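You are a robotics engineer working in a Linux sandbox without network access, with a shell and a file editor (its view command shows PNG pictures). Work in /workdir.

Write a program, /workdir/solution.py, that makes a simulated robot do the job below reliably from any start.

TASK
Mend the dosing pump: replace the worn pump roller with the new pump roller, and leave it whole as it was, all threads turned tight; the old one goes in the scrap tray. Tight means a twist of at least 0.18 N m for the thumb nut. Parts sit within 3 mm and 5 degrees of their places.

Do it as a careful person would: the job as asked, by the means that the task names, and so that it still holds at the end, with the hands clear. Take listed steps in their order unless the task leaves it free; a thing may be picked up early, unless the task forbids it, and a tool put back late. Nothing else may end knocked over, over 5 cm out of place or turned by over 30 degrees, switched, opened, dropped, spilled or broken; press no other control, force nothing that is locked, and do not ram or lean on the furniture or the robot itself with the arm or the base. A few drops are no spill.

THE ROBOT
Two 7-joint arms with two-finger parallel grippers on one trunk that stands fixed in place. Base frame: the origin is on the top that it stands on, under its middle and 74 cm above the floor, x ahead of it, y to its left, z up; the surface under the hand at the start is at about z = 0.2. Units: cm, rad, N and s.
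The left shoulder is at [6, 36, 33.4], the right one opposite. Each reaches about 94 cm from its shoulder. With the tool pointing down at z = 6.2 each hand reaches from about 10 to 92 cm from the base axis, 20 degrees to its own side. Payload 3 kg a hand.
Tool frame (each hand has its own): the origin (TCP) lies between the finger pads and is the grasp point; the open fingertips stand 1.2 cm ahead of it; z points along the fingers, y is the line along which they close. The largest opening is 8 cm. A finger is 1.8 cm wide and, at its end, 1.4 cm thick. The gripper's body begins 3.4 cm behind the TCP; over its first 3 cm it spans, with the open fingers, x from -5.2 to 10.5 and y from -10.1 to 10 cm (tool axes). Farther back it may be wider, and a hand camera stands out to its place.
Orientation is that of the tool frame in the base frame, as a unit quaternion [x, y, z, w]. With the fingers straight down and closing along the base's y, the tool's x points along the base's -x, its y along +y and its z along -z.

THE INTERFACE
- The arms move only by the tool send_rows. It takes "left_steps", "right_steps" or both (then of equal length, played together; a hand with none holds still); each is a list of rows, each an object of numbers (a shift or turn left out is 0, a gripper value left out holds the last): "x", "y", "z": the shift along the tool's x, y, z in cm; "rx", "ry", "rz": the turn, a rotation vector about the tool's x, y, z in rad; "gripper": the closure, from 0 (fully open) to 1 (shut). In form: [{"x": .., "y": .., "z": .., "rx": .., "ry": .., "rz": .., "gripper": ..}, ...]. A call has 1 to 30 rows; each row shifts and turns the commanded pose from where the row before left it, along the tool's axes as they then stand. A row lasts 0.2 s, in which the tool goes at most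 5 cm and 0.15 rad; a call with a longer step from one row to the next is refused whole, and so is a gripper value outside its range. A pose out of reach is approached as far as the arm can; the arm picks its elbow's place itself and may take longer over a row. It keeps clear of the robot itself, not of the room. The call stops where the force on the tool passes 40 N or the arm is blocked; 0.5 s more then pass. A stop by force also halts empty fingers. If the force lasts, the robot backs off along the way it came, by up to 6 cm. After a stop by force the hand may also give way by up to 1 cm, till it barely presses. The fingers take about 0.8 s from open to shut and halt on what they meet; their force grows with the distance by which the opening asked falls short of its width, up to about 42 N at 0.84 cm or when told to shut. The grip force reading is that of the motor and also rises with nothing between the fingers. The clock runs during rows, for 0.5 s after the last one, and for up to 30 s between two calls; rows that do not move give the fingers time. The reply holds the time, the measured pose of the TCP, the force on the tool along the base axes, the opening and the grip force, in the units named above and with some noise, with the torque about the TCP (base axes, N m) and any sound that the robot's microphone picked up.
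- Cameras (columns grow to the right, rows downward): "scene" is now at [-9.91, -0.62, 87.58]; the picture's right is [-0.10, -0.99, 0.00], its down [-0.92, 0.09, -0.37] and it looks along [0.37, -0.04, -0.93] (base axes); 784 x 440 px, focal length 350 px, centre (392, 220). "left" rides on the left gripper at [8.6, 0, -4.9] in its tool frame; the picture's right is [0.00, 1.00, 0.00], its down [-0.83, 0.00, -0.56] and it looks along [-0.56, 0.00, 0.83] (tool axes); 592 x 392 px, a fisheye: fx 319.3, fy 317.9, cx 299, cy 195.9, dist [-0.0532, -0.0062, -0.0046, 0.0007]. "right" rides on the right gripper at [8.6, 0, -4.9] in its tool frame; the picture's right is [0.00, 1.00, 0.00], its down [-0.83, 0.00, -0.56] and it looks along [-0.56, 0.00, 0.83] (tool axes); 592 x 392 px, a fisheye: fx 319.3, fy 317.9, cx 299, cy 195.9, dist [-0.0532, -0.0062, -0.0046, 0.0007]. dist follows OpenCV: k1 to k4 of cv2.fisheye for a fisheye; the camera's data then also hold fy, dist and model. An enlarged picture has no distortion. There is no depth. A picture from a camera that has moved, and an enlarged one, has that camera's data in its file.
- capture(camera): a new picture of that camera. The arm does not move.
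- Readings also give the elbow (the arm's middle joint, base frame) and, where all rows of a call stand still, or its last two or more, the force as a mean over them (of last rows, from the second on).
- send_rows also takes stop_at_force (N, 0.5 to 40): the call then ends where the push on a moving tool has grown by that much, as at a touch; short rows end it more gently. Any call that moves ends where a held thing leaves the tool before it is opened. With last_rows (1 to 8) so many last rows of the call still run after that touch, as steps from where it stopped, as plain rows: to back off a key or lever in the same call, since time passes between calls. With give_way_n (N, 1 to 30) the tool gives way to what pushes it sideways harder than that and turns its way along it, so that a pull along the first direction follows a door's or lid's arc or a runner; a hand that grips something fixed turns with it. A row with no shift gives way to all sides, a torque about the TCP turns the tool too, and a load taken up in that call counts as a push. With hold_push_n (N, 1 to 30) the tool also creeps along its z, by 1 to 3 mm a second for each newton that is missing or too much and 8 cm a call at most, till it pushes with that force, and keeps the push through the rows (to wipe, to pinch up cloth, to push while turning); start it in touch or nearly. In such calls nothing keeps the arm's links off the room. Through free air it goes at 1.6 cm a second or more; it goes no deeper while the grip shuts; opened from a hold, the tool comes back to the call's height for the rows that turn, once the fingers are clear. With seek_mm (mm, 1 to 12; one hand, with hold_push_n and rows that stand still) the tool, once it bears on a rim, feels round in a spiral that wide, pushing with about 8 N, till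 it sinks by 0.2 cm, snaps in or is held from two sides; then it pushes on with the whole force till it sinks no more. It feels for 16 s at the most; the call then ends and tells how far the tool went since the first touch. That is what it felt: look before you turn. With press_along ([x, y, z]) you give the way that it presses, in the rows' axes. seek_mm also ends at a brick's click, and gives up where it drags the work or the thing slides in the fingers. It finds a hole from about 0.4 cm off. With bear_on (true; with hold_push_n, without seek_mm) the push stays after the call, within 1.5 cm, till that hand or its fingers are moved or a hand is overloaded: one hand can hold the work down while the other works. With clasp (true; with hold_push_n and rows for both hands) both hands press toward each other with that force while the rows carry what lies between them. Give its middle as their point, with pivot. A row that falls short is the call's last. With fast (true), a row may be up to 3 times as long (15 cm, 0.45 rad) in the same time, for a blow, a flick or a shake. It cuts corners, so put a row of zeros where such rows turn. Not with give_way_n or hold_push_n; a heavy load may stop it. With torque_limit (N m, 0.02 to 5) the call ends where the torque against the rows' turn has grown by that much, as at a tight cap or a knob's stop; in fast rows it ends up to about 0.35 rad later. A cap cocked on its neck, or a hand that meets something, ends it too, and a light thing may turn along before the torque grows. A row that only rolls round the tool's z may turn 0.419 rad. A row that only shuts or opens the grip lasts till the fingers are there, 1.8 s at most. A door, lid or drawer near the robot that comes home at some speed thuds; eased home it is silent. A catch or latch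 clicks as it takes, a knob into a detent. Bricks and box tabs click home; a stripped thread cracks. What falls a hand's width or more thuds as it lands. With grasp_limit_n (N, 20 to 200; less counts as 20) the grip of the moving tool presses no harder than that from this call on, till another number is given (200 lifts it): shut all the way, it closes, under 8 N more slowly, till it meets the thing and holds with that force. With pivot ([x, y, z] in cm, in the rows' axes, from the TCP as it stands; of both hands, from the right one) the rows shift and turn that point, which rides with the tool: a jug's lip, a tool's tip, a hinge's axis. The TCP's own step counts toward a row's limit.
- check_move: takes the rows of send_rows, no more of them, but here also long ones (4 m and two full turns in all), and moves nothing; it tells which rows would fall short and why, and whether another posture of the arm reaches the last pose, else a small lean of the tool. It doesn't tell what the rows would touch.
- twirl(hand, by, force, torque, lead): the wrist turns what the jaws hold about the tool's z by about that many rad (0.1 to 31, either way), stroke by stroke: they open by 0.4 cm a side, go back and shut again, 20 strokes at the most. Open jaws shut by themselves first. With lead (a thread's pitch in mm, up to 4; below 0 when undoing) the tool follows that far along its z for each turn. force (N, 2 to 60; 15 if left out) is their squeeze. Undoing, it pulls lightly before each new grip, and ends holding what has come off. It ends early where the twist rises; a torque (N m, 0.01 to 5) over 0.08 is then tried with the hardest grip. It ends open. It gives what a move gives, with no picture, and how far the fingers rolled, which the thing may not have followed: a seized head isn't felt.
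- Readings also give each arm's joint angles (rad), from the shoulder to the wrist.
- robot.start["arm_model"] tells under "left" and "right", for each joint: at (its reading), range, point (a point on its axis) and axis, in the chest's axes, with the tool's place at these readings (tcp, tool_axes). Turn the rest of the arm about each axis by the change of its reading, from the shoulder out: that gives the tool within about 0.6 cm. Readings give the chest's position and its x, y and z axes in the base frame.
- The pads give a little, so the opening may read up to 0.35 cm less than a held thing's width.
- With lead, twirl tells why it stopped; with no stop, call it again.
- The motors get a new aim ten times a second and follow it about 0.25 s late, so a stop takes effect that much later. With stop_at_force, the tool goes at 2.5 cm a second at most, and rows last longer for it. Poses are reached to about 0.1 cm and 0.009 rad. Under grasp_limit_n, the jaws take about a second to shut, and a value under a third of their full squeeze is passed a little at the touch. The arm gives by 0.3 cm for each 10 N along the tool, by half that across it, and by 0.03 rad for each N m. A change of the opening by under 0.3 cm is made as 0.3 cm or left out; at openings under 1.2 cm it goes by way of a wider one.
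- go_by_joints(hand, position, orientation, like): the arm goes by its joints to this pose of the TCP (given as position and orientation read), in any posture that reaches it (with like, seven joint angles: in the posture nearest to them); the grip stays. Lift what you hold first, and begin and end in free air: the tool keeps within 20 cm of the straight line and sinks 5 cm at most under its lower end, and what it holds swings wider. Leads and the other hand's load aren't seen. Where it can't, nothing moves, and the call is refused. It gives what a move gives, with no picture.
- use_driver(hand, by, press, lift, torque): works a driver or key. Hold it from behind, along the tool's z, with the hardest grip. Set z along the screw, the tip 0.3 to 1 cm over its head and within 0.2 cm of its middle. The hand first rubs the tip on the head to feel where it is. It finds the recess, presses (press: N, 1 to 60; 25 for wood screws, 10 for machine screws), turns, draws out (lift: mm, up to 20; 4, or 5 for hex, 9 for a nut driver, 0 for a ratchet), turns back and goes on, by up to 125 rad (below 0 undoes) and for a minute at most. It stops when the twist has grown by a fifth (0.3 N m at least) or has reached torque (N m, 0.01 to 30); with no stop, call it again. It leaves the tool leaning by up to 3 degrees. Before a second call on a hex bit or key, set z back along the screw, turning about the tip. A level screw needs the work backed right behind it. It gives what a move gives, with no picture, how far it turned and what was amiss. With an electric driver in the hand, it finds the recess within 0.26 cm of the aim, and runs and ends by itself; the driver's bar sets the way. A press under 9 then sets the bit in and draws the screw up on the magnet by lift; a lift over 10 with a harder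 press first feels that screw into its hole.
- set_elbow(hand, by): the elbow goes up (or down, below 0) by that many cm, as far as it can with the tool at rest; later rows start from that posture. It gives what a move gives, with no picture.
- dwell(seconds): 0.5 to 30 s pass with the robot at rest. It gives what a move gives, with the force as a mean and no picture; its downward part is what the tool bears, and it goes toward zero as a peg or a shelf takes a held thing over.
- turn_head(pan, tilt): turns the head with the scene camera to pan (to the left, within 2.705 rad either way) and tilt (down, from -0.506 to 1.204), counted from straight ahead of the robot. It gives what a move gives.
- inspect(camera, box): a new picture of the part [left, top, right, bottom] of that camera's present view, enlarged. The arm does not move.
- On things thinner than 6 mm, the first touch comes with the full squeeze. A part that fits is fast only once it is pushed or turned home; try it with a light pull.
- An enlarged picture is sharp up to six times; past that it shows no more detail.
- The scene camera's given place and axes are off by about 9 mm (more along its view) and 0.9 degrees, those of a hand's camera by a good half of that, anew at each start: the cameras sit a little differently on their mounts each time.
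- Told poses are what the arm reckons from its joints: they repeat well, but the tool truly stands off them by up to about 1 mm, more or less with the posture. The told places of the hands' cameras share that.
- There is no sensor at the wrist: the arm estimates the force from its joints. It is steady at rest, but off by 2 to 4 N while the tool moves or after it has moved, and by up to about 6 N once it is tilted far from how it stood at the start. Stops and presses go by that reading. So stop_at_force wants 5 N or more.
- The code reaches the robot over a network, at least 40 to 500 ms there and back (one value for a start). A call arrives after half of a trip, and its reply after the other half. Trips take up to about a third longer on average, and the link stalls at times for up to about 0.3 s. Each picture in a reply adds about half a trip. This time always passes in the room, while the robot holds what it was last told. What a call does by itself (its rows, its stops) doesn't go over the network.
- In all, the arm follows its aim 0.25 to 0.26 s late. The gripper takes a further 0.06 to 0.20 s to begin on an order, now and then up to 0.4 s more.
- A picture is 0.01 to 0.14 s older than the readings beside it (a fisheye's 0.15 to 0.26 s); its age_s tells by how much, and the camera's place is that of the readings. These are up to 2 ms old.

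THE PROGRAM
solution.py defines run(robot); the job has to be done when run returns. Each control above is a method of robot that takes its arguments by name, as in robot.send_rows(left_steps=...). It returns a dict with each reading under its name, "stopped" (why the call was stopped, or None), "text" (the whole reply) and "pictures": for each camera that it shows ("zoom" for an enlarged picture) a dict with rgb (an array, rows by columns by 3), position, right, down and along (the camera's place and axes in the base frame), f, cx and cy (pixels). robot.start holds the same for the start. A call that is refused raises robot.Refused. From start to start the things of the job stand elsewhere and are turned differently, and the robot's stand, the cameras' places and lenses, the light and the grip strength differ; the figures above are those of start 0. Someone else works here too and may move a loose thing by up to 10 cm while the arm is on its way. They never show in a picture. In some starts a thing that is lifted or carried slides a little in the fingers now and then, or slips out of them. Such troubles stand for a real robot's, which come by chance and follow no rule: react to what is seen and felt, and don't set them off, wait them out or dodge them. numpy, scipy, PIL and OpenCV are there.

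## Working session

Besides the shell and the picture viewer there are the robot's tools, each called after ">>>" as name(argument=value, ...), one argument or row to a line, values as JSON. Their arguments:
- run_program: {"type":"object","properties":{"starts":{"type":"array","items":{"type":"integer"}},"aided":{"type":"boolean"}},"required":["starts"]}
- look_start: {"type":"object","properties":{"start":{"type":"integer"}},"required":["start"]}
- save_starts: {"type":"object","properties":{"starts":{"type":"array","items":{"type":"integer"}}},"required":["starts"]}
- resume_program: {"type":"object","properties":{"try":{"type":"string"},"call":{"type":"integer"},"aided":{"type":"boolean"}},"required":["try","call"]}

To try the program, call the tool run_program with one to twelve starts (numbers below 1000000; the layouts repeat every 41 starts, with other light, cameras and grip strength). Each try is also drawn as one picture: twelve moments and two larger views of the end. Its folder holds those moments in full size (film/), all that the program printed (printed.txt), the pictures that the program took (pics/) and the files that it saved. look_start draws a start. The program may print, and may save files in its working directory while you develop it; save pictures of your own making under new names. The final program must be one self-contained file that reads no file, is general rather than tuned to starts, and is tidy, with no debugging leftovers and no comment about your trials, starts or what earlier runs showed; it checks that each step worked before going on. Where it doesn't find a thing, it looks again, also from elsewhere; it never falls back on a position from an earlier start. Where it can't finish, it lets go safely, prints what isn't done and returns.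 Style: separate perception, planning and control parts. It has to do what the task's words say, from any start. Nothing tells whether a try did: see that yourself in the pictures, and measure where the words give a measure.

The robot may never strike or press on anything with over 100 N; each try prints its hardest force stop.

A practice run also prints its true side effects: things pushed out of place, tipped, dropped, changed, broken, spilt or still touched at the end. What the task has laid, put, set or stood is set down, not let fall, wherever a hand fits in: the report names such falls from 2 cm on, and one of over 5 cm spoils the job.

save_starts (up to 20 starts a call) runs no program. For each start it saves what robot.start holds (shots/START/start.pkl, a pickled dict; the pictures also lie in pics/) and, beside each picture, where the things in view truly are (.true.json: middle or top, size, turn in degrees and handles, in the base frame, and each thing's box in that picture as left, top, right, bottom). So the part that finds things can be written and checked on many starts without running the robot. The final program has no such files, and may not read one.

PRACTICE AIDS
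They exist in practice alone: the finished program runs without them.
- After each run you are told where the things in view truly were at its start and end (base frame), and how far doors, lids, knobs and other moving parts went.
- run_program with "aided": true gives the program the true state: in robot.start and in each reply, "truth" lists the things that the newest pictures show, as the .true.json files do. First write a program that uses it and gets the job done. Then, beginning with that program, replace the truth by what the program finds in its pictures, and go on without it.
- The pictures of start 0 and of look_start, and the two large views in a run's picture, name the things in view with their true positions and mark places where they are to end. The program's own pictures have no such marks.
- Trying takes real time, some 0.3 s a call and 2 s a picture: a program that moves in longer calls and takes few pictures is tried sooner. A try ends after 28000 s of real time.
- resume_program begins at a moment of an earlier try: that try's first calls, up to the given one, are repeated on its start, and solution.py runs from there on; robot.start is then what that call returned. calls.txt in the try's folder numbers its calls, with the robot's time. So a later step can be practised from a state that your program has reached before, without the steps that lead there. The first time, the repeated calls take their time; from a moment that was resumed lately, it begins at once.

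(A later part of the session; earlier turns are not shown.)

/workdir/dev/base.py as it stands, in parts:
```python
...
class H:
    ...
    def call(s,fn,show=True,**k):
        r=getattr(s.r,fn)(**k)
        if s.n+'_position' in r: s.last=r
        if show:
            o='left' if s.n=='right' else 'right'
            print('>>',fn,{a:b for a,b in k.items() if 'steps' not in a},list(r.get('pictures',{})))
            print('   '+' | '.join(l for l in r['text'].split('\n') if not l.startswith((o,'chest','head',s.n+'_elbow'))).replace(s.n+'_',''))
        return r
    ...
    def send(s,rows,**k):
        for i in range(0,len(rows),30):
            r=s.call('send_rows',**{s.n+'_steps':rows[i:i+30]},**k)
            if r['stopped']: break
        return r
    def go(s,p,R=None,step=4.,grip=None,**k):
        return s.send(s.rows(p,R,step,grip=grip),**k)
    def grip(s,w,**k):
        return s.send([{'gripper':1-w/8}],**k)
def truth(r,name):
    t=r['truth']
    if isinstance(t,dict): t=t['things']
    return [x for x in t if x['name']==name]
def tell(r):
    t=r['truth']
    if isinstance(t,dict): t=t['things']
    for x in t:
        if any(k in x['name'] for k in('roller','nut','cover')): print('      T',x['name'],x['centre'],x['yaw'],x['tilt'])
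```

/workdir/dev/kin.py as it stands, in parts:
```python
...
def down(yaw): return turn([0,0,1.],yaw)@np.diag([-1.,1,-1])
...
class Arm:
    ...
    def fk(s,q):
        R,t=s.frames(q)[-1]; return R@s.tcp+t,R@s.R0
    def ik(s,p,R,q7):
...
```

View /workdir/dev/a.png

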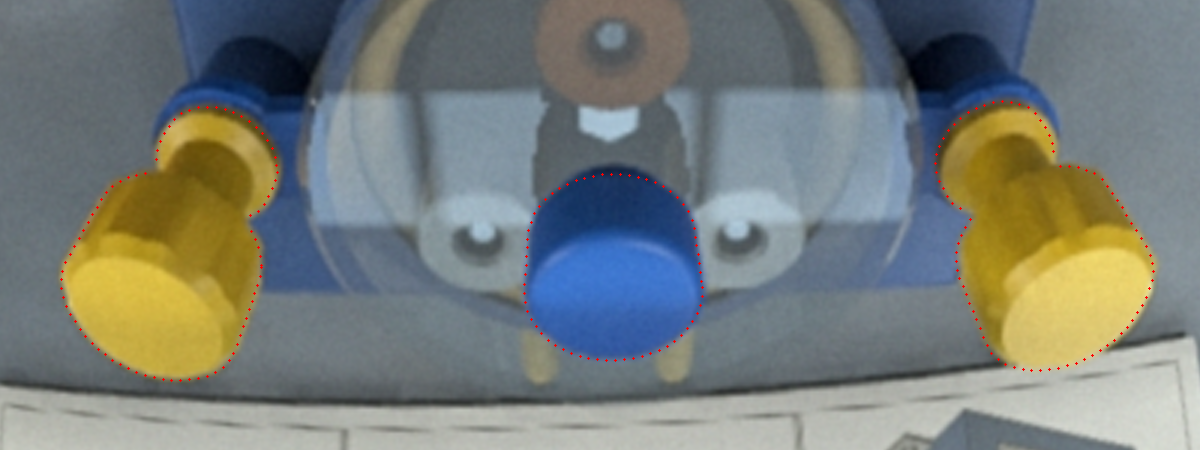

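```bash
cd /workdir && cat dev/base.py > solution.py; sed -n '/^def unit/,/^if __name__/p' dev/kin.py | grep -v '^if __name__' >> solution.py; cat >> solution.py <<'E'
import time,traceback,sys
def run(robot):
    log=[]; so=sys.stdout; sys.stdout=open('out.txt','w')
    try: job(robot,log)
    except Exception: traceback.print_exc(file=sys.stdout)
    sys.stdout.close(); sys.stdout=so
    pickle.dump(log,open('log.pkl','wb'))
def job(robot,log):
    c=np.array(truth(robot.start,'pump cover')[0]['centre']); c[2]=0
    flip=c[1]>30
    name='left' if flip else 'right'
    h=H(robot,name); A=Arm(robot.start,name); J=lambda: np.array(h.last[name+'_joint angles'])
    Z=np.array([0,0,1.])
    def pic(tag,box=None):
        r=robot.capture(camera=name) if box is None else robot.inspect(camera=name,box=box)
        print('PIC',len(log),tag); 
        if box is None: tell(r)
        for cam,p in r['pictures'].items():
            log.append(dict(tag=tag,cam=cam,hand=name,pic=p,truth=r['truth'],state={k:v for k,v in h.last.items() if k not in('pictures','text')}))
        return r
    def gj(p,yaw=None,q7=None):
        Q=np.concatenate([A.ik(np.array(p,float),down(y),np.arange(-3.6,2.07,0.03) if q7 is None else [q7]) for y in ([yaw] if q7 is None else np.arange(0,6.28,0.05))])
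        Q=Q[(Q[:,5]<0)&(Q[:,4]>0)] if flip else Q[Q[:,5]>0]
        m=np.minimum(Q-A.lim[:,0],A.lim[:,1]-Q).min(1)
        q=Q[(-np.minimum(m,0.3)*10+np.linalg.norm(Q-J(),axis=1)+(0 if flip else 2*abs(Q[:,2]))).argmin()]
        p,R=A.fk(q)
        h.call('go_by_joints',hand=h.n,position=p[0].round(3).tolist(),orientation=Rot.from_matrix(R[0]).as_quat().round(5).tolist(),like=q.round(3).tolist())
    def yaw(): return np.arctan2(-h.R[1,0],-h.R[0,0])
    def to(z,**k): return h.go([*h.p[:2],z],step=1.5,**k)
    Y=np.pi if flip else 1.0
    hi=13.2
    for y in (-1,0,1.2): gj(c+Z*(14 if flip else 18),Y+y); h.send([{}]); pic('cal')
    new=np.array([x for x in truth(robot.start,'pump roller') if x['centre'][2]<4][0]['centre'])
    tray=np.array(truth(robot.start,'doser scrap')[0]['top'])
    spots=[c+[0,14,0],c+[0,-13,0]] if flip else [c+[-2,-13,0],c+[3,-13,0]]
    if not flip: spots=[c+[9,13,0],c+[10,-12,0]]
    yaws=[]
    for i,s in enumerate((6,-6)):
        n=c+[0,s,0]
        gj(n+Z*hi,q7=-0.785+(-2.09 if flip else 2.09)); h.grip(3.6); pic('nut hover'); h.go(n+Z*10.4,step=1); pic('nut at',[180,232,420,392])
        for k in range(7):
            h.send([{'gripper':1}]+[{'rz':-0.4188,'z':-0.00667}]*10+[{}]+[{'gripper':1-3.5/8}]+[{'rz':0.4188}]*10+[{}],grasp_limit_n=25)
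            if k in(0,6): pic('stroke')
        for k in range(3):
            r=h.call('twirl',hand=name,by=-20,force=25,lead=-1.0)
            if r['stopped']: break
        pic('off'); to(hi); pic('nut held',[180,192,420,392])
        y=np.pi/2*-np.sign(s)
        gj(spots[i]+Z*hi,y); to(4.2); h.go(h.p-Z*1.5,step=0.1,stop_at_force=6); pic('down'); h.grip(3.6); to(8); pic('parked'); to(hi); yaws.append(y)
        if flip: break
    if not flip:
        gj(c+Z*hi,0); pic('cover hover'); h.go(c+Z*10.3,step=1); h.grip(0,grasp_limit_n=200); h.go(c+Z*hi,step=0.5,stop_at_force=15); pic('cover held'); pic('cover held',[120,150,480,392])
        cs=c+[0,23,0]
        gj(cs+Z*hi,0); to(4.6); h.go(h.p-Z*1.5,step=0.1,stop_at_force=6); h.grip(3.4); to(8); pic('cover parked'); to(hi); pic('cover parked')
        w=c+[-2.2,0,0]
        gj(w+Z*hi,0); pic('open'); pic('open',[180,80,420,280]); h.go(w+Z*8.2,step=1); pic('worn at',[180,232,420,392]); h.grip(0); h.go(w+Z*hi,step=0.5,stop_at_force=30); pic('worn held'); pic('worn held',[180,192,420,392]); pic('pin',[220,100,380,240])
        gj([*tray[:2],hi],np.pi/2); pic('tray hover'); to(3.8); h.go(h.p-Z*1.5,step=0.1,stop_at_force=6); h.grip(3.4); to(hi); pic('in tray')
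        d=new-c; y=np.arctan2(-d[1],-d[0])
        gj([*new[:2],hi],y); r=pic('new hover'); pic('new hover',[220,20,380,160])
        new=np.array([x for x in truth(r,'pump roller') if x['centre'][2]<4][0]['centre'])
        h.go([*new[:2],7]); pic('new low'); pic('new low',[220,120,380,260]); h.go(new+Z*1.3,step=1); h.grip(0); to(hi); pic('new held'); pic('new held',[180,232,420,392])
        gj(w+Z*hi,0); h.go(w+Z*11,step=1);  pic('new over pin'); pic('new over pin',[180,192,420,392]); h.go(w+Z*7.6,step=0.15,stop_at_force=8); pic('new on'); h.grip(3.4); to(hi); pic('new seated'); pic('new seated',[180,80,420,280])
        gj(cs+Z*hi,0); r=pic('cover again'); x=truth(r,'pump cover')[0]['centre']; h.go([*x[:2],3.7],step=1.5); h.grip(0); to(hi)
        gj(c+Z*hi,0); pic('cover over'); h.go(c+Z*9.7,step=0.15,stop_at_force=8); pic('cover on'); h.grip(3.6); to(hi)
    for i,y in enumerate(yaws):
        n=c+[0,(6,-6)[i],0]
        gj(spots[i]+Z*hi,y); r=pic('nut again'); x=min((t['centre'] for t in truth(r,'thumb nut')),key=lambda p:np.linalg.norm(p-spots[i]))
        h.go([*x[:2],3.3],step=1.5); h.grip(0); to(hi)
        gj(n+Z*hi,y); pic('nut over'); pic('nut over',[180,192,420,392]); h.go(n+Z*10.4,step=0.1,stop_at_force=6); pic('nut on')
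        if i==0:
            h.call('twirl',hand=name,by=6.3,force=20,lead=1.0,torque=0.3); pic('started')
            p=h.p; gj(p+Z*2.5,yaw()); gj(p+Z*2.5,q7=-0.785-(-2.09 if flip else 2.09)); h.go([*n[:2],p[2]],step=1)
            for k in range(12):
                r=h.send([{'gripper':1}]+[{'rz':0.4188,'z':0.00667}]*10+[{}],grasp_limit_n=20,torque_limit=0.2)
                if r['stopped'] or k>5: pic('tight?')
                if r['stopped']: break
                h.send([{'gripper':1-3.5/8}]+[{'rz':-0.4188}]*10+[{}])
        for k in range(4):
            r=h.call('twirl',hand=name,by=20,force=20,lead=1.0,torque=0.3); pic('tw')
            if r['stopped']: break
        to(hi)
    pic('end')
E
```

```text
(no output)
```

>>> run_program(
  starts=[0,28,16,22],
  aided=true,
)

```text
start 0: the program ran to its end; ended at 211 s after 69 calls; force stops 3, the hardest at 73 N; side effects: doser cover is still touched; picture: runs/007_start0/film.png
truly, at the start (base frame, cm): pump roller middle [17.1, 14.5, 1.3], turned 62.0 degrees; pump roller middle [27.1, 8.6, 6.9], turned -90.0 degrees; pump roller middle [27.1, 12.4, 6.9], turned -90.0 degrees; pump cover middle [26.0, 10.5, 8.6], turned -90.0 degrees; thumb nut middle [26.0, 16.5, 9.1], turned -90.0 degrees; thumb nut middle [26.0, 4.5, 9.1], turned -90.0 degrees; worn pump roller middle [23.8, 10.5, 6.9], turned -90.0 degrees; doser scrap top [19.6, -8.2, 0.6], turned -76.0 degrees; coffee cup middle [81.2, -3.9, 17.3], turned -20.0 degrees; dosing pump leaflet middle [49.3, 10.0, 13.5], turned -87.0 degrees; onion end middle [80.0, 14.1, 15.9], turned -70.0 degrees; saucer middle [79.0, -17.0, 14.9], turned -90.0 degrees; carrot end middle [85.9, 13.2, 15.8], turned -79.0 degrees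; dinner plate middle [83.5, 16.5, 15.2], turned -50.0 degrees; cabbage stalk middle [83.0, 19.0, 16.0], turned -90.0 degrees; cutlery cup middle [78.0, -32.5, 20.3], turned -90.0 degrees
truly, at the end (base frame, cm): pump roller middle [17.1, 14.5, 1.3], turned 62.0 degrees; pump roller middle [27.1, 8.6, 6.9], turned -90.0 degrees; pump roller middle [27.1, 12.4, 6.9], turned -90.0 degrees; pump cover middle [26.0, 10.5, 11.5], turned -90.0 degrees; thumb nut middle [35.0, 23.6, 2.0], turned 69.0 degrees; thumb nut middle [29.8, -0.3, 1.5], turned 64.0 degrees; worn pump roller middle [23.8, 10.5, 6.9], turned -90.0 degrees; doser scrap top [19.5, -8.3, 0.6], turned -75.0 degrees; scrap tray middle [19.5, -8.3, 1.3], turned -75.0 degrees; dosing pump leaflet middle [50.7, 9.9, 13.5], turned -89.0 degrees; wash jet middle [21.7, -23.0, 1.1], turned -90.0 degrees; flushing cap middle [36.7, -23.0, 1.0], turned -90.0 degrees; flushing cap middle [29.2, -25.5, 1.0], turned -90.0 degrees; wash jet middle [21.7, -28.5, 1.1], turned -90.0 degrees; drive jet middle [36.7, -28.5, 1.1], turned -90.0 degrees

start 28: the program ran to its end; ended at 305 s after 60 calls; force stops 0; side effects: none; picture: runs/007_start28/film.png
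truly, at the start (base frame, cm): pump roller middle [24.0, 56.2, 1.3], turned 125.0 degrees; pump roller middle [32.1, 33.6, 6.9], turned -90.0 degrees; pump roller middle [32.1, 37.4, 6.9], turned -90.0 degrees; pump cover middle [31.0, 35.5, 8.6], turned -90.0 degrees; thumb nut middle [31.0, 41.5, 9.1], turned -90.0 degrees; thumb nut middle [31.0, 29.5, 9.1], turned -90.0 degrees; worn pump roller middle [28.8, 35.5, 6.9], turned -90.0 degrees; doser scrap top [34.9, 18.0, 0.6], turned -102.0 degrees; cutlery cup middle [83.0, -7.5, 20.3], turned -90.0 degrees; saucer middle [84.0, 8.0, 14.9], turned -90.0 degrees; flushing cap middle [41.7, 2.0, 1.0], turned -90.0 degrees; wash arm middle [48.5, -6.2, 1.5], turned -90.0 degrees; dosing pump leaflet middle [56.9, 33.7, 13.5], turned -94.0 degrees; coffee cup middle [86.2, 21.1, 17.3], turned -20.0 degrees; drive jet middle [41.7, -3.5, 1.1], turned -90.0 degrees; wash jet middle [41.7, -9.0, 1.1], turned -90.0 degrees
truly, at the end (base frame, cm): pump roller middle [24.0, 56.2, 1.3], turned 125.0 degrees; pump roller middle [32.1, 33.6, 6.9], turned -90.0 degrees; pump roller middle [32.1, 37.4, 6.9], turned -90.0 degrees; pump cover middle [31.0, 35.5, 8.6], turned -90.0 degrees; thumb nut middle [31.0, 41.5, 9.1], turned 97.0 degrees; thumb nut middle [31.0, 29.5, 9.1], turned -90.0 degrees; worn pump roller middle [28.8, 35.5, 6.9], turned -90.0 degrees; doser scrap top [34.9, 18.0, 0.6], turned -102.0 degrees; dosing pump leaflet middle [56.9, 33.7, 13.5], turned -94.0 degrees; scrap tray middle [34.9, 18.0, 1.3], turned -102.0 degrees; saucer middle [84.0, 8.0, 14.9], turned -90.0 degrees; cutlery cup middle [83.0, -7.5, 20.3], turned -90.0 degrees; flushing cap middle [41.7, 2.0, 1.0], turned -90.0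 degrees; wash arm middle [48.5, -6.2, 1.5], turned -90.0 degrees; coffee cup middle [86.2, 21.1, 17.3], turned -20.0 degrees; drive jet middle [41.7, -3.5, 1.1], turned -90.0 degrees

start 16: the program ran to its end; ended at 222 s after 69 calls; force stops 2, the hardest at 58 N; side effects: doser cover is still touched; picture: runs/007_start16/film.png
truly, at the start (base frame, cm): pump roller middle [15.6, 2.2, 1.1], turned 106.0 degrees; pump roller middle [27.1, 8.6, 6.9], turned -90.0 degrees; pump roller middle [27.1, 12.4, 6.9], turned -90.0 degrees; pump cover middle [26.0, 10.5, 8.6], turned -90.0 degrees; thumb nut middle [26.0, 16.5, 9.1], turned -90.0 degrees; thumb nut middle [26.0, 4.5, 9.1], turned -90.0 degrees; worn pump roller middle [23.8, 10.5, 6.9], turned -90.0 degrees; doser scrap top [23.5, -7.8, 0.6], turned -111.0 degrees; coffee cup middle [81.2, -3.9, 17.3], turned -20.0 degrees; saucer middle [79.0, -17.0, 14.9], turned -90.0 degrees; onion end middle [80.0, 14.1, 15.9], turned -70.0 degrees; carrot end middle [85.9, 13.2, 15.8], turned -79.0 degrees; dosing pump leaflet middle [48.4, 11.3, 13.5], turned -72.0 degrees; dinner plate middle [83.5, 16.5, 15.2], turned -50.0 degrees; cabbage stalk middle [83.0, 19.0, 16.0], turned -90.0 degrees; cutlery cup middle [78.0, -32.5, 20.3], turned -90.0 degrees
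truly, at the end (base frame, cm): pump roller middle [15.6, 2.2, 1.1], turned 106.0 degrees; pump roller middle [27.1, 8.6, 6.9], turned -90.0 degrees; pump roller middle [27.1, 12.4, 6.9], turned -90.0 degrees; pump cover middle [26.1, 10.5, 11.5], turned -90.0 degrees; thumb nut middle [35.0, 23.6, 2.0], turned 68.0 degrees; thumb nut middle [28.7, 0.3, 1.5], turned -37.0 degrees; worn pump roller middle [23.8, 10.5, 6.9], turned -90.0 degrees; doser scrap top [23.4, -7.9, 0.6], turned -111.0 degrees; scrap tray middle [23.4, -7.9, 1.3], turned -111.0 degrees; dosing pump leaflet middle [52.8, 12.4, 13.5], turned -80.0 degrees; wash jet middle [21.7, -23.0, 1.1], turned -90.0 degrees; flushing cap middle [36.7, -23.0, 1.0], turned -90.0 degrees; flushing cap middle [29.2, -25.5, 1.0], turned -90.0 degrees; wash jet middle [21.7, -28.5, 1.1], turned -90.0 degrees; drive jet middle [36.7, -28.5, 1.1], turned -90.0 degrees

start 22: the program ran to its end; ended at 297 s after 94 calls; force stops 0; side effects: none; picture: runs/007_start22/film.png
truly, at the start (base frame, cm): pump roller middle [21.4, 20.9, 1.1], turned -17.0 degrees; pump roller middle [32.1, 8.6, 6.9], turned -90.0 degrees; pump roller middle [32.1, 12.4, 6.9], turned -90.0 degrees; pump cover middle [31.0, 10.5, 8.6], turned -90.0 degrees; thumb nut middle [31.0, 16.5, 9.1], turned -90.0 degrees; thumb nut middle [31.0, 4.5, 9.1], turned -90.0 degrees; worn pump roller middle [28.8, 10.5, 6.9], turned -90.0 degrees; doser scrap top [22.8, -9.5, 0.6], turned -122.0 degrees; dosing pump leaflet middle [52.5, 12.6, 13.5], turned -76.0 degrees; coffee cup middle [86.2, -3.9, 17.3], turned -20.0 degrees; onion end middle [85.0, 14.2, 15.9], turned -70.0 degrees; saucer middle [84.0,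 -17.0, 14.9], turned -90.0 degrees; flushing cap middle [41.7, -23.0, 1.0], turned -90.0 degrees
truly, at the end (base frame, cm): pump roller middle [21.4, 20.9, 1.1], turned -17.0 degrees; pump roller middle [32.1, 8.6, 6.9], turned -90.0 degrees; pump roller middle [32.1, 12.4, 6.9], turned -90.0 degrees; pump cover middle [31.0, 33.5, 2.0], turned -90.0 degrees; thumb nut middle [39.9, 23.5, 2.0], turned 74.0 degrees; thumb nut middle [31.2, -1.8, 1.5], turned -3.0 degrees; worn pump roller middle [22.8, -9.6, 1.7], turned 0.0 degrees; doser scrap top [22.8, -9.5, 0.6], turned -122.0 degrees; scrap tray middle [22.8, -9.5, 1.3], turned -122.0 degrees; wash jet middle [26.7, -23.0, 1.1], turned -90.0 degrees; wash jet middle [26.7, -28.5, 1.1], turned -90.0 degrees; flushing cap middle [34.2, -25.5, 1.0], turned -90.0 degrees; flushing cap middle [41.7, -23.0, 1.0], turned -90.0 degrees; drive jet middle [41.7, -28.5, 1.1], turned -90.0 degrees; wash arm middle [48.5, -31.2, 1.5], turned -90.0 degrees; dosing pump leaflet middle [56.9, 13.5, 13.5], turned -83.0 degrees
```

```bash
cd /workdir; ls -la --time-style=full-iso runs/007*/solution.py runs/007*/log.pkl | cut -c30-; cat > dev/short.sh <<'E'
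grep -v "T pump\|T worn" $1 | sed "s/| orientation[^|]*//; s/| mean force[^|]*//; s/| [a-z]* joints allow[^|]*//; s/'position.*//; s/| joint angles[^|]*//; s/time_s: //; s/position: //; s/ft_force: /F/; s/moment: /M/; s/grip_force/g/; s/'hand': //" | tr '\n' '~' | sed 's/~   /  /g' | tr '~' '\n'
E
bash dev/short.sh runs/007_start28/out.txt | tail -n +9 | cut -c1-300
```

```text
4205 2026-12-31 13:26:07.896942648 +0000 runs/007_start0/log.pkl
0400 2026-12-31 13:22:43.111406196 +0000 runs/007_start0/solution.py
3450 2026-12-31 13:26:17.788943009 +0000 runs/007_start16/log.pkl
0400 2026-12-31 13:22:43.011835382 +0000 runs/007_start16/solution.py
2481 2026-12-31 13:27:25.556945486 +0000 runs/007_start22/log.pkl
0400 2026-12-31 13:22:42.680483572 +0000 runs/007_start22/solution.py
1416 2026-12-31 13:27:31.664945710 +0000 runs/007_start28/log.pkl
0400 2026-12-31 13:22:42.930226397 +0000 runs/007_start28/solution.py
PIC 2 cal     T thumb nut [31.0, 41.5, 9.1] -90.0 0     T thumb nut [31.0, 29.5, 9.1] -90.0 0
>> go_by_joints {'left',   18.2 | [31.0, 41.51, 13.19] | F[0.3, -0.7, -0.4] | M[0.13, -0.19, -0.02] | width: 8.0 | g: 0.1 
>> send_rows {} []  19.4 | [31.0, 41.51, 13.18] | F[0.6, -0.7, -0.4] | M[0.12, -0.17, -0.02] | width: 3.57 | g: 0.0 
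PIC 3 nut hover     T thumb nut [31.0, 41.5, 9.1] -90.0 0     T thumb nut [31.0, 29.5, 9.1] -90.0 0
>> send_rows {} []  20.6 | [30.94, 41.5, 10.39] | F[-0.4, -0.1, -0.3] | M[0.0, -0.11, 0.16] | width: 3.57 | g: 0.0 
PIC 4 nut at
>> send_rows {'grasp_limit_n': 25} []  26.7 | [30.98, 41.44, 10.47] | F[0.2, -0.7, 0.2] | M[0.03, -0.05, 0.06] | width: 3.51 | g: 0.1 
PIC 5 stroke     T thumb nut [31.0, 41.5, 9.2] 150.0 0     T thumb nut [31.0, 29.5, 9.1] -90.0 0
>> send_rows {'grasp_limit_n': 25} []  33.0 | [30.97, 41.49, 10.64] | F[0.6, 0.0, -1.0] | M[-0.03, -0.15, -0.05] | width: 3.51 | g: 0.0 
>> send_rows {'grasp_limit_n': 25} []  39.2 | [30.96, 41.47, 10.67] | F[0.5, 1.0, 0.3] | M[-0.11, 0.07, 0.1] | width: 3.51 | g: 0.1 
>> send_rows {'grasp_limit_n': 25} []  45.4 | [31.0, 41.45, 10.77] | F[0.8, 0.2, -1.6] | M[-0.11, 0.05, -0.07] | width: 3.51 | g: 0.0 
>> send_rows {'grasp_limit_n': 25} []  51.6 | [31.0, 41.51, 10.86] | F[-0.6, -1.1, 0.3] | M[0.17, -0.19, 0.15] | width: 3.51 | g: 0.0 
>> send_rows {'grasp_limit_n': 25} []  57.8 | [31.0, 41.5, 10.95] | F[-0.7, -0.5, -0.8] | M[-0.1, -0.25, -0.05] | width: 3.51 | g: 0.0 
>> send_rows {'grasp_limit_n': 25} []  64.0 | [30.96, 41.45, 11.09] | F[0.5, 0.5, 0.5] | M[0.02, 0.04, -0.07] | width: 3.51 | g: 0.1 
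PIC 6 stroke     T thumb nut [31.0, 41.5, 9.6] 151.0 0     T thumb nut [31.0, 29.5, 9.1] -90.0 0
>> twirl {'left', 'by': -20, 'force': 25, 'lead': -1.0} []  101.7 | [31.01, 41.48, 11.7] | F[-0.1, 0.8, -1.3] | M[-0.12, -0.09, 0.01] | width: 2.51 | g: 23.8 | fingers rolled: -10.996 | strokes: 4 | stopped: it has come off its thread and is still held
PIC 7 off     T thumb nut [31.0, 41.4, 10.2] 61.0 0     T thumb nut [31.0, 29.5, 9.1] -90.0 0
>> send_rows {} []  102.6 | [31.02, 41.6, 13.23] | F[-0.2, -0.5, -0.5] | M[-0.05, -0.12, 0.1] | width: 2.51 | g: 23.4 
PIC 8 nut held
>> go_by_joints {'left',   103.7 | [30.97, 49.53, 13.26] | F[1.2, -0.5, -1.6] | M[0.07, -0.02, 0.01] | width: 2.51 | g: 23.7 
>> send_rows {} []  105.7 | [30.99, 49.52, 4.14] | F[0.1, -1.0, 0.1] | M[0.18, -0.02, 0.13] | width: 2.51 | g: 23.9 
>> send_rows {'stop_at_force': 6} []  108.1 | [31.05, 49.5, 3.49] | F[0.3, 0.0, 0.1] | M[-0.1, 0.07, 0.04] | width: 2.51 | g: 23.9 | stopped in row 9 (left hand): the force on the tool changed by as much as was asked; the commanded pose now lies on the row's line, as far along as the tool got
PIC 9 down     T thumb nut [31.0, 49.5, 2.0] 61.0 0     T thumb nut [31.0, 29.5, 9.1] -90.0 0
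>> send_rows {} []  109.2 | [31.04, 49.5, 3.48] | F[0.2, 0.0, 0.1] | M[-0.09, 0.08, 0.05] | width: 3.61 | g: 0.2 
>> send_rows {} []  110.6 | [30.93, 49.45, 8.02] | F[0.3, -0.5, -1.9] | M[0.07, -0.08, -0.11] | width: 3.61 | g: 0.0 
PIC 10 parked     T thumb nut [31.0, 49.5, 2.0] 61.0 0     T thumb nut [31.0, 29.5, 9.1] -90.0 0
>> send_rows {} []  112.2 | [30.98, 49.5, 13.16] | F[-0.5, 0.5, -1.9] | M[-0.11, -0.13, 0.01] | width: 3.61 | g: 0.0 
>> go_by_joints {'left',   113.1 | [30.98, 49.51, 13.16] | F[0.2, 0.1, -1.5] | M[-0.21, -0.18, -0.02] | width: 3.61 | g: 0.1 
PIC 11 nut again     T thumb nut [31.0, 49.5, 2.0] 61.0 0     T thumb nut [31.0, 29.5, 9.1] -90.0 0
>> send_rows {} []  115.2 | [30.98, 49.54, 3.28] | F[0.7, -1.4, 0.4] | M[0.22, 0.03, 0.1] | width: 3.61 | g: 0.0 
>> send_rows {} []  116.6 | [30.97, 49.54, 3.29] | F[0.6, -1.6, 0.4] | M[0.2, 0.06, 0.08] | width: 2.51 | g: 22.0 
>> send_rows {} []  118.5 | [30.98, 49.42, 13.27] | F[0.3, -1.1, -1.0] | M[0.01, 0.06, -0.09] | width: 2.51 | g: 22.4 
>> go_by_joints {'left',   120.1 | [30.94, 41.52, 13.17] | F[-0.3, -0.2, -0.9] | M[-0.07, -0.02, -0.07] | width: 2.51 | g: 22.2 
PIC 12 nut over     T thumb nut [31.0, 41.5, 11.9] 61.0 0     T thumb nut [31.0, 29.5, 9.1] -90.0 0
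PIC 13 nut over
>> send_rows {'stop_at_force': 6} []  124.9 | [30.97, 41.44, 11.37] | F[-0.6, -0.1, 1.1] | M[0.0, -0.22, 0.01] | width: 2.51 | g: 22.1 | stopped in row 21 (left hand): the force on the tool changed by as much as was asked; the commanded pose now lies on the row's line, as far along as the tool got
PIC 14 nut on     T thumb nut [31.0, 41.4, 10.1] 61.0 0     T thumb nut [31.0, 29.5, 9.1] -90.0 0
>> twirl {'left', 'by': 6.3, 'force': 20, 'lead': 1.0, 'torque': 0.3} []  144.2 | [31.02, 41.47, 11.31] | F[-0.5, -0.3, -0.8] | M[0.0, -0.12, 0.0] | width: 3.91 | g: 0.1 | fingers rolled: 6.301 | strokes: 3
PIC 15 started     T thumb nut [31.0, 41.5, 9.7] 60.0 0     T thumb nut [31.0, 29.5, 9.1] -90.0 0
>> go_by_joints {'left',   145.7 | [31.02, 41.49, 13.82] | F[0.3, 0.1, -0.5] | M[-0.07, -0.12, -0.13] | width: 3.91 | g: 0.1 
>> go_by_joints {'left',   150.0 | [31.0, 41.48, 13.79] | F[0.1, 0.8, -0.6] | M[-0.21, -0.24, -0.01] | width: 3.91 | g: 0.0 
>> send_rows {} []  151.2 | [31.02, 41.46, 11.32] | F[-1.1, -0.7, -0.2] | M[0.02, -0.19, -0.06] | width: 3.91 | g: 0.1 
>> send_rows {'grasp_limit_n': 20, 'torque_limit': 0.2} []  154.3 | [30.98, 41.54, 11.29] | F[-1.6, 0.8, 2.1] | M[-0.1, -0.12, 0.12] | width: 2.51 | g: 18.4 | stopped in row 6 (left hand): the torque grew by the amount asked; the commanded pose is now the measured one
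PIC 16 tight?     T thumb nut [31.0, 41.5, 9.7] -35.0 0     T thumb nut [31.0, 29.5, 9.1] -90.0 0
>> twirl {'left', 'by': 20, 'force': 20, 'lead': 1.0, 'torque': 0.3} []  218.8 | [31.0, 41.51, 11.07] | F[1.3, 0.2, -0.6] | M[-0.05, 0.11, -0.1] | width: 3.91 | g: 0.0 | fingers rolled: 19.199 | strokes: 7
PIC 17 tw     T thumb nut [31.0, 41.5, 9.4] -56.0 0     T thumb nut [31.0, 29.5, 9.1] -90.0 0
>> twirl {'left', 'by': 20, 'force': 20, 'lead': 1.0, 'torque': 0.3} []  280.2 | [31.0, 41.51, 11.0] | F[-0.8, -1.0, -1.1] | M[0.03, -0.16, 0.06] | width: 3.91 | g: 0.0 | fingers rolled: 15.708 | strokes: 6
PIC 18 tw     T thumb nut [31.0, 41.5, 9.1] 122.0 0     T thumb nut [31.0, 29.5, 9.1] -90.0 0
>> twirl {'left', 'by': 20, 'force': 20, 'lead': 1.0, 'torque': 0.3} []  303.5 | [30.98, 41.54, 11.0] | F[-0.3, -0.3, 0.2] | M[0.07, -0.12, 0.14] | width: 3.95 | g: 0.1 | fingers rolled: 0.646 | strokes: 2 | stopped: the twist at the wrist rose to the torque asked for
PIC 19 tw     T thumb nut [31.0, 41.5, 9.1] 97.0 0     T thumb nut [31.0, 29.5, 9.1] -90.0 0
>> send_rows {} []  304.6 | [31.02, 41.49, 13.22] | F[-0.8, -0.5, 0.9] | M[0.01, -0.09, -0.14] | width: 3.95 | g: 0.1 
PIC 20 end     T thumb nut [31.0, 41.5, 9.1] 97.0 0     T thumb nut [31.0, 29.5, 9.1] -90.0 0
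```

```bash
cd /workdir && bash dev/short.sh runs/007_start22/out.txt | tail -n +47 | cut -c1-260 | sed 's/  *T thumb nut/ N/g'; tail -n 2 runs/007_start0/out.txt;  tail -n 2 runs/007_start16/out.txt
```

```text
>> send_rows {'grasp_limit_n': 25} []  176.2 | [31.0, 4.46, 11.01] | F[0.1, 0.7, -0.3] | M[-0.18, -0.04, 0.14] | width: 3.45 | g: 0.3 
>> send_rows {'grasp_limit_n': 25} []  182.8 | [30.96, 4.44, 11.1] | F[0.5, 0.0, 0.7] | M[0.03, 0.06, 0.13] | width: 3.45 | g: 0.0 
PIC 14 stroke N [39.9, 23.5, 2.0] 74.0 0 N [31.0, 4.5, 9.6] 149.0 0
>> twirl {'right', 'by': -20, 'force': 25, 'lead': -1.0} []  222.0 | [30.98, 4.55, 11.77] | F[1.1, 1.8, 0.1] | M[-0.26, 0.09, 0.1] | width: 2.46 | g: 23.5 | fingers rolled: -11.519 | strokes: 4 | stopped: it has come off its thread and is still held
PIC 15 off N [39.9, 23.5, 2.0] 74.0 0 N [30.9, 4.5, 10.2] 89.0 0
>> send_rows {} []  224.0 | [30.98, 4.54, 13.22] | F[0.7, 0.8, 0.5] | M[-0.23, 0.06, 0.07] | width: 2.46 | g: 23.0 
PIC 16 nut held
>> go_by_joints {'right',   228.6 | [38.43, -0.8, 11.23] | F[1.0, 0.9, 0.9] | M[-0.14, -0.05, 0.12] | width: 0.75 | g: 0.0 | stopped (right hand): the held thing left the tool; the commanded pose is now the measured one
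>> send_rows {} []  230.6 | [38.4, -0.71, 4.19] | F[0.3, 0.0, -0.4] | M[-0.07, -0.07, 0.15] | width: 0.0 | g: 0.1 
>> send_rows {'stop_at_force': 6} []  234.6 | [38.39, -0.74, 2.62] | F[0.0, 0.7, 0.0] | M[-0.13, -0.14, 0.15] | width: 0.0 | g: 0.1 
PIC 17 down N [39.9, 23.5, 2.0] 74.0 0 N [31.2, -1.8, 1.5] -3.0 90
>> send_rows {} []  236.9 | [38.37, -0.73, 2.65] | F[-0.2, 0.6, -0.1] | M[-0.1, -0.15, 0.13] | width: 3.6 | g: 0.1 
>> send_rows {} []  238.7 | [38.31, -0.77, 7.97] | F[0.7, 1.3, 0.5] | M[-0.28, -0.02, 0.11] | width: 3.6 | g: 0.0 
PIC 18 parked N [39.9, 23.5, 2.0] 74.0 0 N [31.2, -1.8, 1.5] -3.0 90
>> send_rows {} []  241.2 | [38.32, -0.76, 13.21] | F[0.0, 0.3, -0.5] | M[-0.09, 0.01, 0.03] | width: 3.6 | g: 0.0 
>> go_by_joints {'right',   245.8 | [31.0, 10.49, 13.2] | F[0.1, 1.4, 0.4] | M[-0.34, -0.2, 0.05] | width: 3.6 | g: 0.1 
PIC 19 cover hover N [39.9, 23.5, 2.0] 74.0 0 N [31.2, -1.8, 1.5] -3.0 90
>> send_rows {} []  248.1 | [30.99, 10.49, 10.26] | F[0.1, 0.3, 0.1] | M[-0.14, -0.08, 0.08] | width: 3.6 | g: 0.0 
>> send_rows {'grasp_limit_n': 200} []  249.5 | [31.0, 10.49, 10.29] | F[0.2, 0.3, 0.1] | M[-0.13, -0.08, 0.08] | width: 2.06 | g: 39.3 
>> send_rows {'stop_at_force': 15} []  251.7 | [31.03, 10.48, 13.17] | F[0.3, 1.0, -0.3] | M[-0.25, -0.05, 0.09] | width: 2.06 | g: 39.3 
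PIC 20 cover held N [39.9, 23.5, 2.0] 74.0 0 N [31.2, -1.8, 1.5] -3.0 90
PIC 21 cover held
>> go_by_joints {'right',   255.9 | [30.96, 33.52, 13.21] | F[-0.2, 0.8, -0.7] | M[-0.12, -0.06, 0.19] | width: 2.06 | g: 39.0 
>> send_rows {} []  258.1 | [31.05, 33.53, 4.54] | F[-0.9, -0.3, -1.6] | M[-0.12, -0.21, 0.02] | width: 2.06 | g: 39.4 
>> send_rows {'stop_at_force': 6} []  261.7 | [31.07, 33.53, 3.69] | F[1.5, 1.2, 1.2] | M[-0.16, 0.03, 0.0] | width: 2.06 | g: 38.8 | stopped in row 13 (right hand): the force on the tool changed by as much as was asked; the commanded pose now lies on the row'
>> send_rows {} []  263.1 | [31.07, 33.53, 3.69] | F[1.4, 1.2, 0.9] | M[-0.18, 0.05, 0.01] | width: 3.36 | g: 0.0 
>> send_rows {} []  264.7 | [31.03, 33.51, 8.03] | F[0.8, 1.9, -0.4] | M[-0.32, -0.06, 0.12] | width: 3.36 | g: 0.1 
PIC 22 cover parked N [39.9, 23.5, 2.0] 74.0 0 N [31.2, -1.8, 1.5] -3.0 90
>> send_rows {} []  267.2 | [31.05, 33.49, 13.19] | F[0.8, 1.3, -0.9] | M[-0.19, 0.01, 0.01] | width: 3.36 | g: 0.1 
PIC 23 cover parked N [39.9, 23.5, 2.0] 74.0 0 N [31.2, -1.8, 1.5] -3.0 90
>> go_by_joints {'right',   270.8 | [28.76, 10.5, 13.2] | F[0.0, 1.9, 0.0] | M[-0.25, -0.12, 0.0] | width: 3.36 | g: 0.1 
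PIC 24 open N [39.9, 23.5, 2.0] 74.0 0 N [31.2, -1.8, 1.5] -3.0 90
PIC 25 open
>> send_rows {} []  274.4 | [28.84, 10.46, 8.2] | F[0.2, -0.2, -1.1] | M[-0.02, -0.09, 0.1] | width: 3.36 | g: 0.1 
PIC 26 worn at
>> send_rows {} []  276.5 | [28.86, 10.52, 8.23] | F[-0.4, 0.1, 0.0] | M[-0.05, -0.14, 0.07] | width: 1.91 | g: 39.1 
>> send_rows {'stop_at_force': 30} []  279.5 | [28.75, 10.48, 13.26] | F[0.1, 1.4, -1.5] | M[-0.28, -0.06, 0.1] | width: 1.91 | g: 38.8 
PIC 27 worn held N [39.9, 23.5, 2.0] 74.0 0 N [31.2, -1.8, 1.5] -3.0 90
PIC 28 worn held
PIC 29 pin
>> go_by_joints {'right',   285.2 | [22.85, -9.53, 13.19] | F[0.2, -0.1, -0.3] | M[0.0, -0.02, 0.06] | width: 1.91 | g: 38.8 
PIC 30 tray hover N [39.9, 23.5, 2.0] 74.0 0 N [31.2, -1.8, 1.5] -3.0 90
>> send_rows {} []  288.3 | [22.78, -9.51, 3.81] | F[0.5, -0.2, 0.3] | M[-0.08, -0.05, 0.14] | width: 1.91 | g: 39.5 
>> send_rows {'stop_at_force': 6} []  291.6 | [22.81, -9.45, 3.01] | F[-0.1, 1.0, 0.6] | M[-0.25, -0.2, 0.09] | width: 1.91 | g: 39.4 | stopped in row 11 (right hand): the force on the tool changed by as much as was asked; the commanded pose now lies on the ro
>> send_rows {} []  292.9 | [22.81, -9.46, 3.0] | F[-0.1, 0.9, 0.7] | M[-0.24, -0.19, 0.1] | width: 3.42 | g: 0.0 
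>> send_rows {} []  295.3 | [22.79, -9.59, 13.2] | F[0.6, 0.8, 0.7] | M[-0.29, -0.01, -0.04] | width: 3.42 | g: 0.1 
PIC 31 in tray N [39.9, 23.5, 2.0] 74.0 0 N [31.2, -1.8, 1.5] -3.0 90
Traceback (most recent call last):
  File "solution.py", line 106, in run   try: job(robot,log)        


^^^^^^^^^^^
  File "solution.py", line 161, in job   gj([*new[:2],hi],y); r=pic('new hover'); pic('new hover',[220,20,380,160])   

^^^^^^^^^^^^^^^^^
  File "solution.py", line 129, in gj   h.call('go_by_joints',hand=h.n,position=p[0].round(3).tolist(),orientation=Rot.from_matrix(R[0]).as_quat().round(5).tolist(),like=q.round(3).tolist())   





^^^^^^^^^^^^^^^^^^^^^^^^^^^^^^^^^^^^^^^^^^^^^^^^^^^^^^^^^^^^^^^^^^^^^^^^^^^^^^^^^^^^^^^^^^^^^^^^^^^^^^^^^^^^^^^^^^^^^^^^^^^^^^^^^^^^^^^^^^^^^^^^
  File "solution.py", line 10, in call   r=getattr(s.r,fn)(**k)











^^
Refused: it found no way there; nothing moved
Refused: it found no way there; nothing moved
Refused: it found no way there; nothing moved
```

```bash
cd /workdir && for s in 0 16; do bash dev/short.sh runs/007_start$s/out.txt | grep -v "grasp_limit_n': 25" | tail -n +14 | cut -c1-210 | sed 's/  *T thumb nut/ N/g' | grep -A5 'nut held'; done; python3 - <<'E'
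import pickle
for s in (0,16,22):
    L=pickle.load(open(f'runs/007_start{s}/log.pkl','rb'))
    print(s,[(i,[t['centre'][:2] for t in e['truth'] if t['name']=='dosing pump leaflet']) for i,e in enumerate(L) if i in(7,9,10,11,15,17,18,19)])
import cv2,numpy as np
idx=[20,21,23,25,26,28,29,30,31]
ims=[cv2.resize(L[i]['pic']['rgb'],None,fx=.8,fy=.8) for i in idx]
M=np.zeros((474*3,474*3,3),np.uint8)
for k,i in enumerate(ims): M[k//3*474:k//3*474+i.shape[0],k%3*474:k%3*474+i.shape[1]]=i
cv2.imwrite('dev/a.png',M[...,::-1])
E
```

```text
PIC 8 nut held
>> go_by_joints {'right',   102.0 | [34.99, 23.51, 13.25] | F[-0.2, -0.1, -0.1] | M[0.0, -0.15, -0.16] | width: 2.46 | g: 24.6 
>> send_rows {} []  104.0 | [35.01, 23.48, 4.22] | F[0.8, 0.1, -0.4] | M[0.1, 0.12, 0.08] | width: 2.46 | g: 24.0 
>> send_rows {'stop_at_force': 6} []  106.7 | [35.01, 23.54, 3.52] | F[0.0, -0.6, -0.1] | M[0.17, -0.04, 0.07] | width: 2.46 | g: 23.9 | stopped in row 10 (right hand): the force on the tool changed by as much 
PIC 9 down N [35.0, 23.6, 2.0] 69.0 0 N [26.0, 4.5, 9.1] -90.0 0
>> send_rows {} []  107.9 | [35.02, 23.54, 3.51] | F[0.1, -0.3, -0.8] | M[0.16, -0.04, 0.06] | width: 3.56 | g: 0.0 
--
PIC 16 nut held
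>> go_by_joints {'right',   192.2 | [25.25, 4.16, 11.36] | F[-0.2, -0.7, -0.1] | M[0.1, -0.01, 0.02] | width: 2.46 | g: 24.5 | stops so far: 1, the hardest at 40 N | stopped (right hand): the force on the tool 
>> send_rows {} []  193.2 | [25.21, 4.35, 11.28] | F[0.1, -1.1, -0.2] | M[0.13, -0.04, 0.09] | width: 2.51 | g: 27.2 | stops so far: 2, the hardest at 73 N | stopped in row 2 (right hand): the force on the tool
>> send_rows {'stop_at_force': 6} []  194.5 | [25.21, 4.35, 11.29] | F[-0.3, -1.3, -0.7] | M[0.28, 0.09, 0.07] | width: 2.51 | g: 26.5 | stops so far: 2, the hardest at 73 N | stopped in row 3 (right hand): the
PIC 17 down N [35.0, 23.6, 2.0] 69.0 0 N [25.2, 4.4, 10.2] -104.0 1
>> send_rows {} []  195.8 | [25.21, 4.36, 11.27] | F[-0.4, -1.1, -0.9] | M[0.28, 0.08, 0.08] | width: 3.59 | g: 0.1 | stops so far: 2, the hardest at 73 N
PIC 8 nut held
>> go_by_joints {'right',   106.6 | [35.02, 23.51, 13.22] | F[0.5, 3.0, -1.3] | M[-0.36, -0.06, 0.0] | width: 2.5 | g: 23.2 
>> send_rows {} []  108.9 | [34.96, 23.51, 4.15] | F[1.6, 1.9, -0.1] | M[-0.23, 0.07, 0.04] | width: 2.5 | g: 22.7 
>> send_rows {'stop_at_force': 6} []  111.5 | [35.04, 23.57, 3.61] | F[2.6, 1.5, 0.7] | M[-0.17, 0.22, -0.03] | width: 2.5 | g: 22.6 | stopped in row 9 (right hand): the force on the tool changed by as much as 
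PIC 9 down N [35.0, 23.6, 2.0] 68.0 0 N [26.0, 4.5, 9.1] -90.0 0
>> send_rows {} []  113.2 | [35.04, 23.57, 3.61] | F[2.8, 1.8, 0.4] | M[-0.21, 0.25, 0.0] | width: 3.59 | g: 0.1 
--
PIC 16 nut held
>> go_by_joints {'right',   201.7 | [28.22, 1.65, 8.51] | F[0.2, 3.1, 0.3] | M[-0.36, -0.08, 0.02] | width: 2.77 | g: 23.7 | stops so far: 1, the hardest at 58 N | stopped (right hand): the force on the tool pa
>> send_rows {} []  202.8 | [28.2, 1.7, 8.48] | F[1.1, 2.8, 2.0] | M[-0.34, 0.01, 0.12] | width: 2.77 | g: 23.6 | stops so far: 2, the hardest at 58 N | stopped in row 2 (right hand): the force on the tool pass
>> send_rows {'stop_at_force': 6} []  204.3 | [28.2, 1.68, 8.47] | F[0.8, 0.8, 2.1] | M[-0.26, 0.04, 0.04] | width: 2.77 | g: 23.2 | stops so far: 2, the hardest at 58 N | stopped in row 3 (right hand): the for
PIC 17 down N [35.0, 23.6, 2.0] 68.0 0 N [28.1, 2.1, 8.2] -137.0 44
>> send_rows {} []  205.9 | [28.24, 1.66, 8.48] | F[1.9, 1.0, 1.4] | M[-0.3, 0.06, -0.01] | width: 3.56 | g: 0.1 | stops so far: 2, the hardest at 58 N
0 [(7, [[49.3, 10.0]]), (9, [[50.7, 9.9]]), (10, [[50.7, 9.9]]), (11, [[50.7, 9.9]]), (15, [[50.7, 9.9]]), (17, [[50.7, 9.9]]), (18, [[50.7, 9.9]]), (19, [[50.7, 9.9]])]
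16 [(7, [[48.4, 11.3]]), (9, [[52.8, 12.4]]), (10, [[52.8, 12.4]]), (11, [[52.8, 12.4]]), (15, [[52.8, 12.4]]), (17, [[52.8, 12.4]]), (18, [[52.8, 12.4]]), (19, [[52.8, 12.4]])]
22 [(7, [[52.5, 12.6]]), (9, [[56.9, 13.5]]), (10, [[56.9, 13.5]]), (11, [[56.9, 13.5]]), (15, [[56.9, 13.5]]), (17, [[56.9, 13.5]]), (18, [[56.9, 13.5]]), (19, [[56.9, 13.5]])]
```

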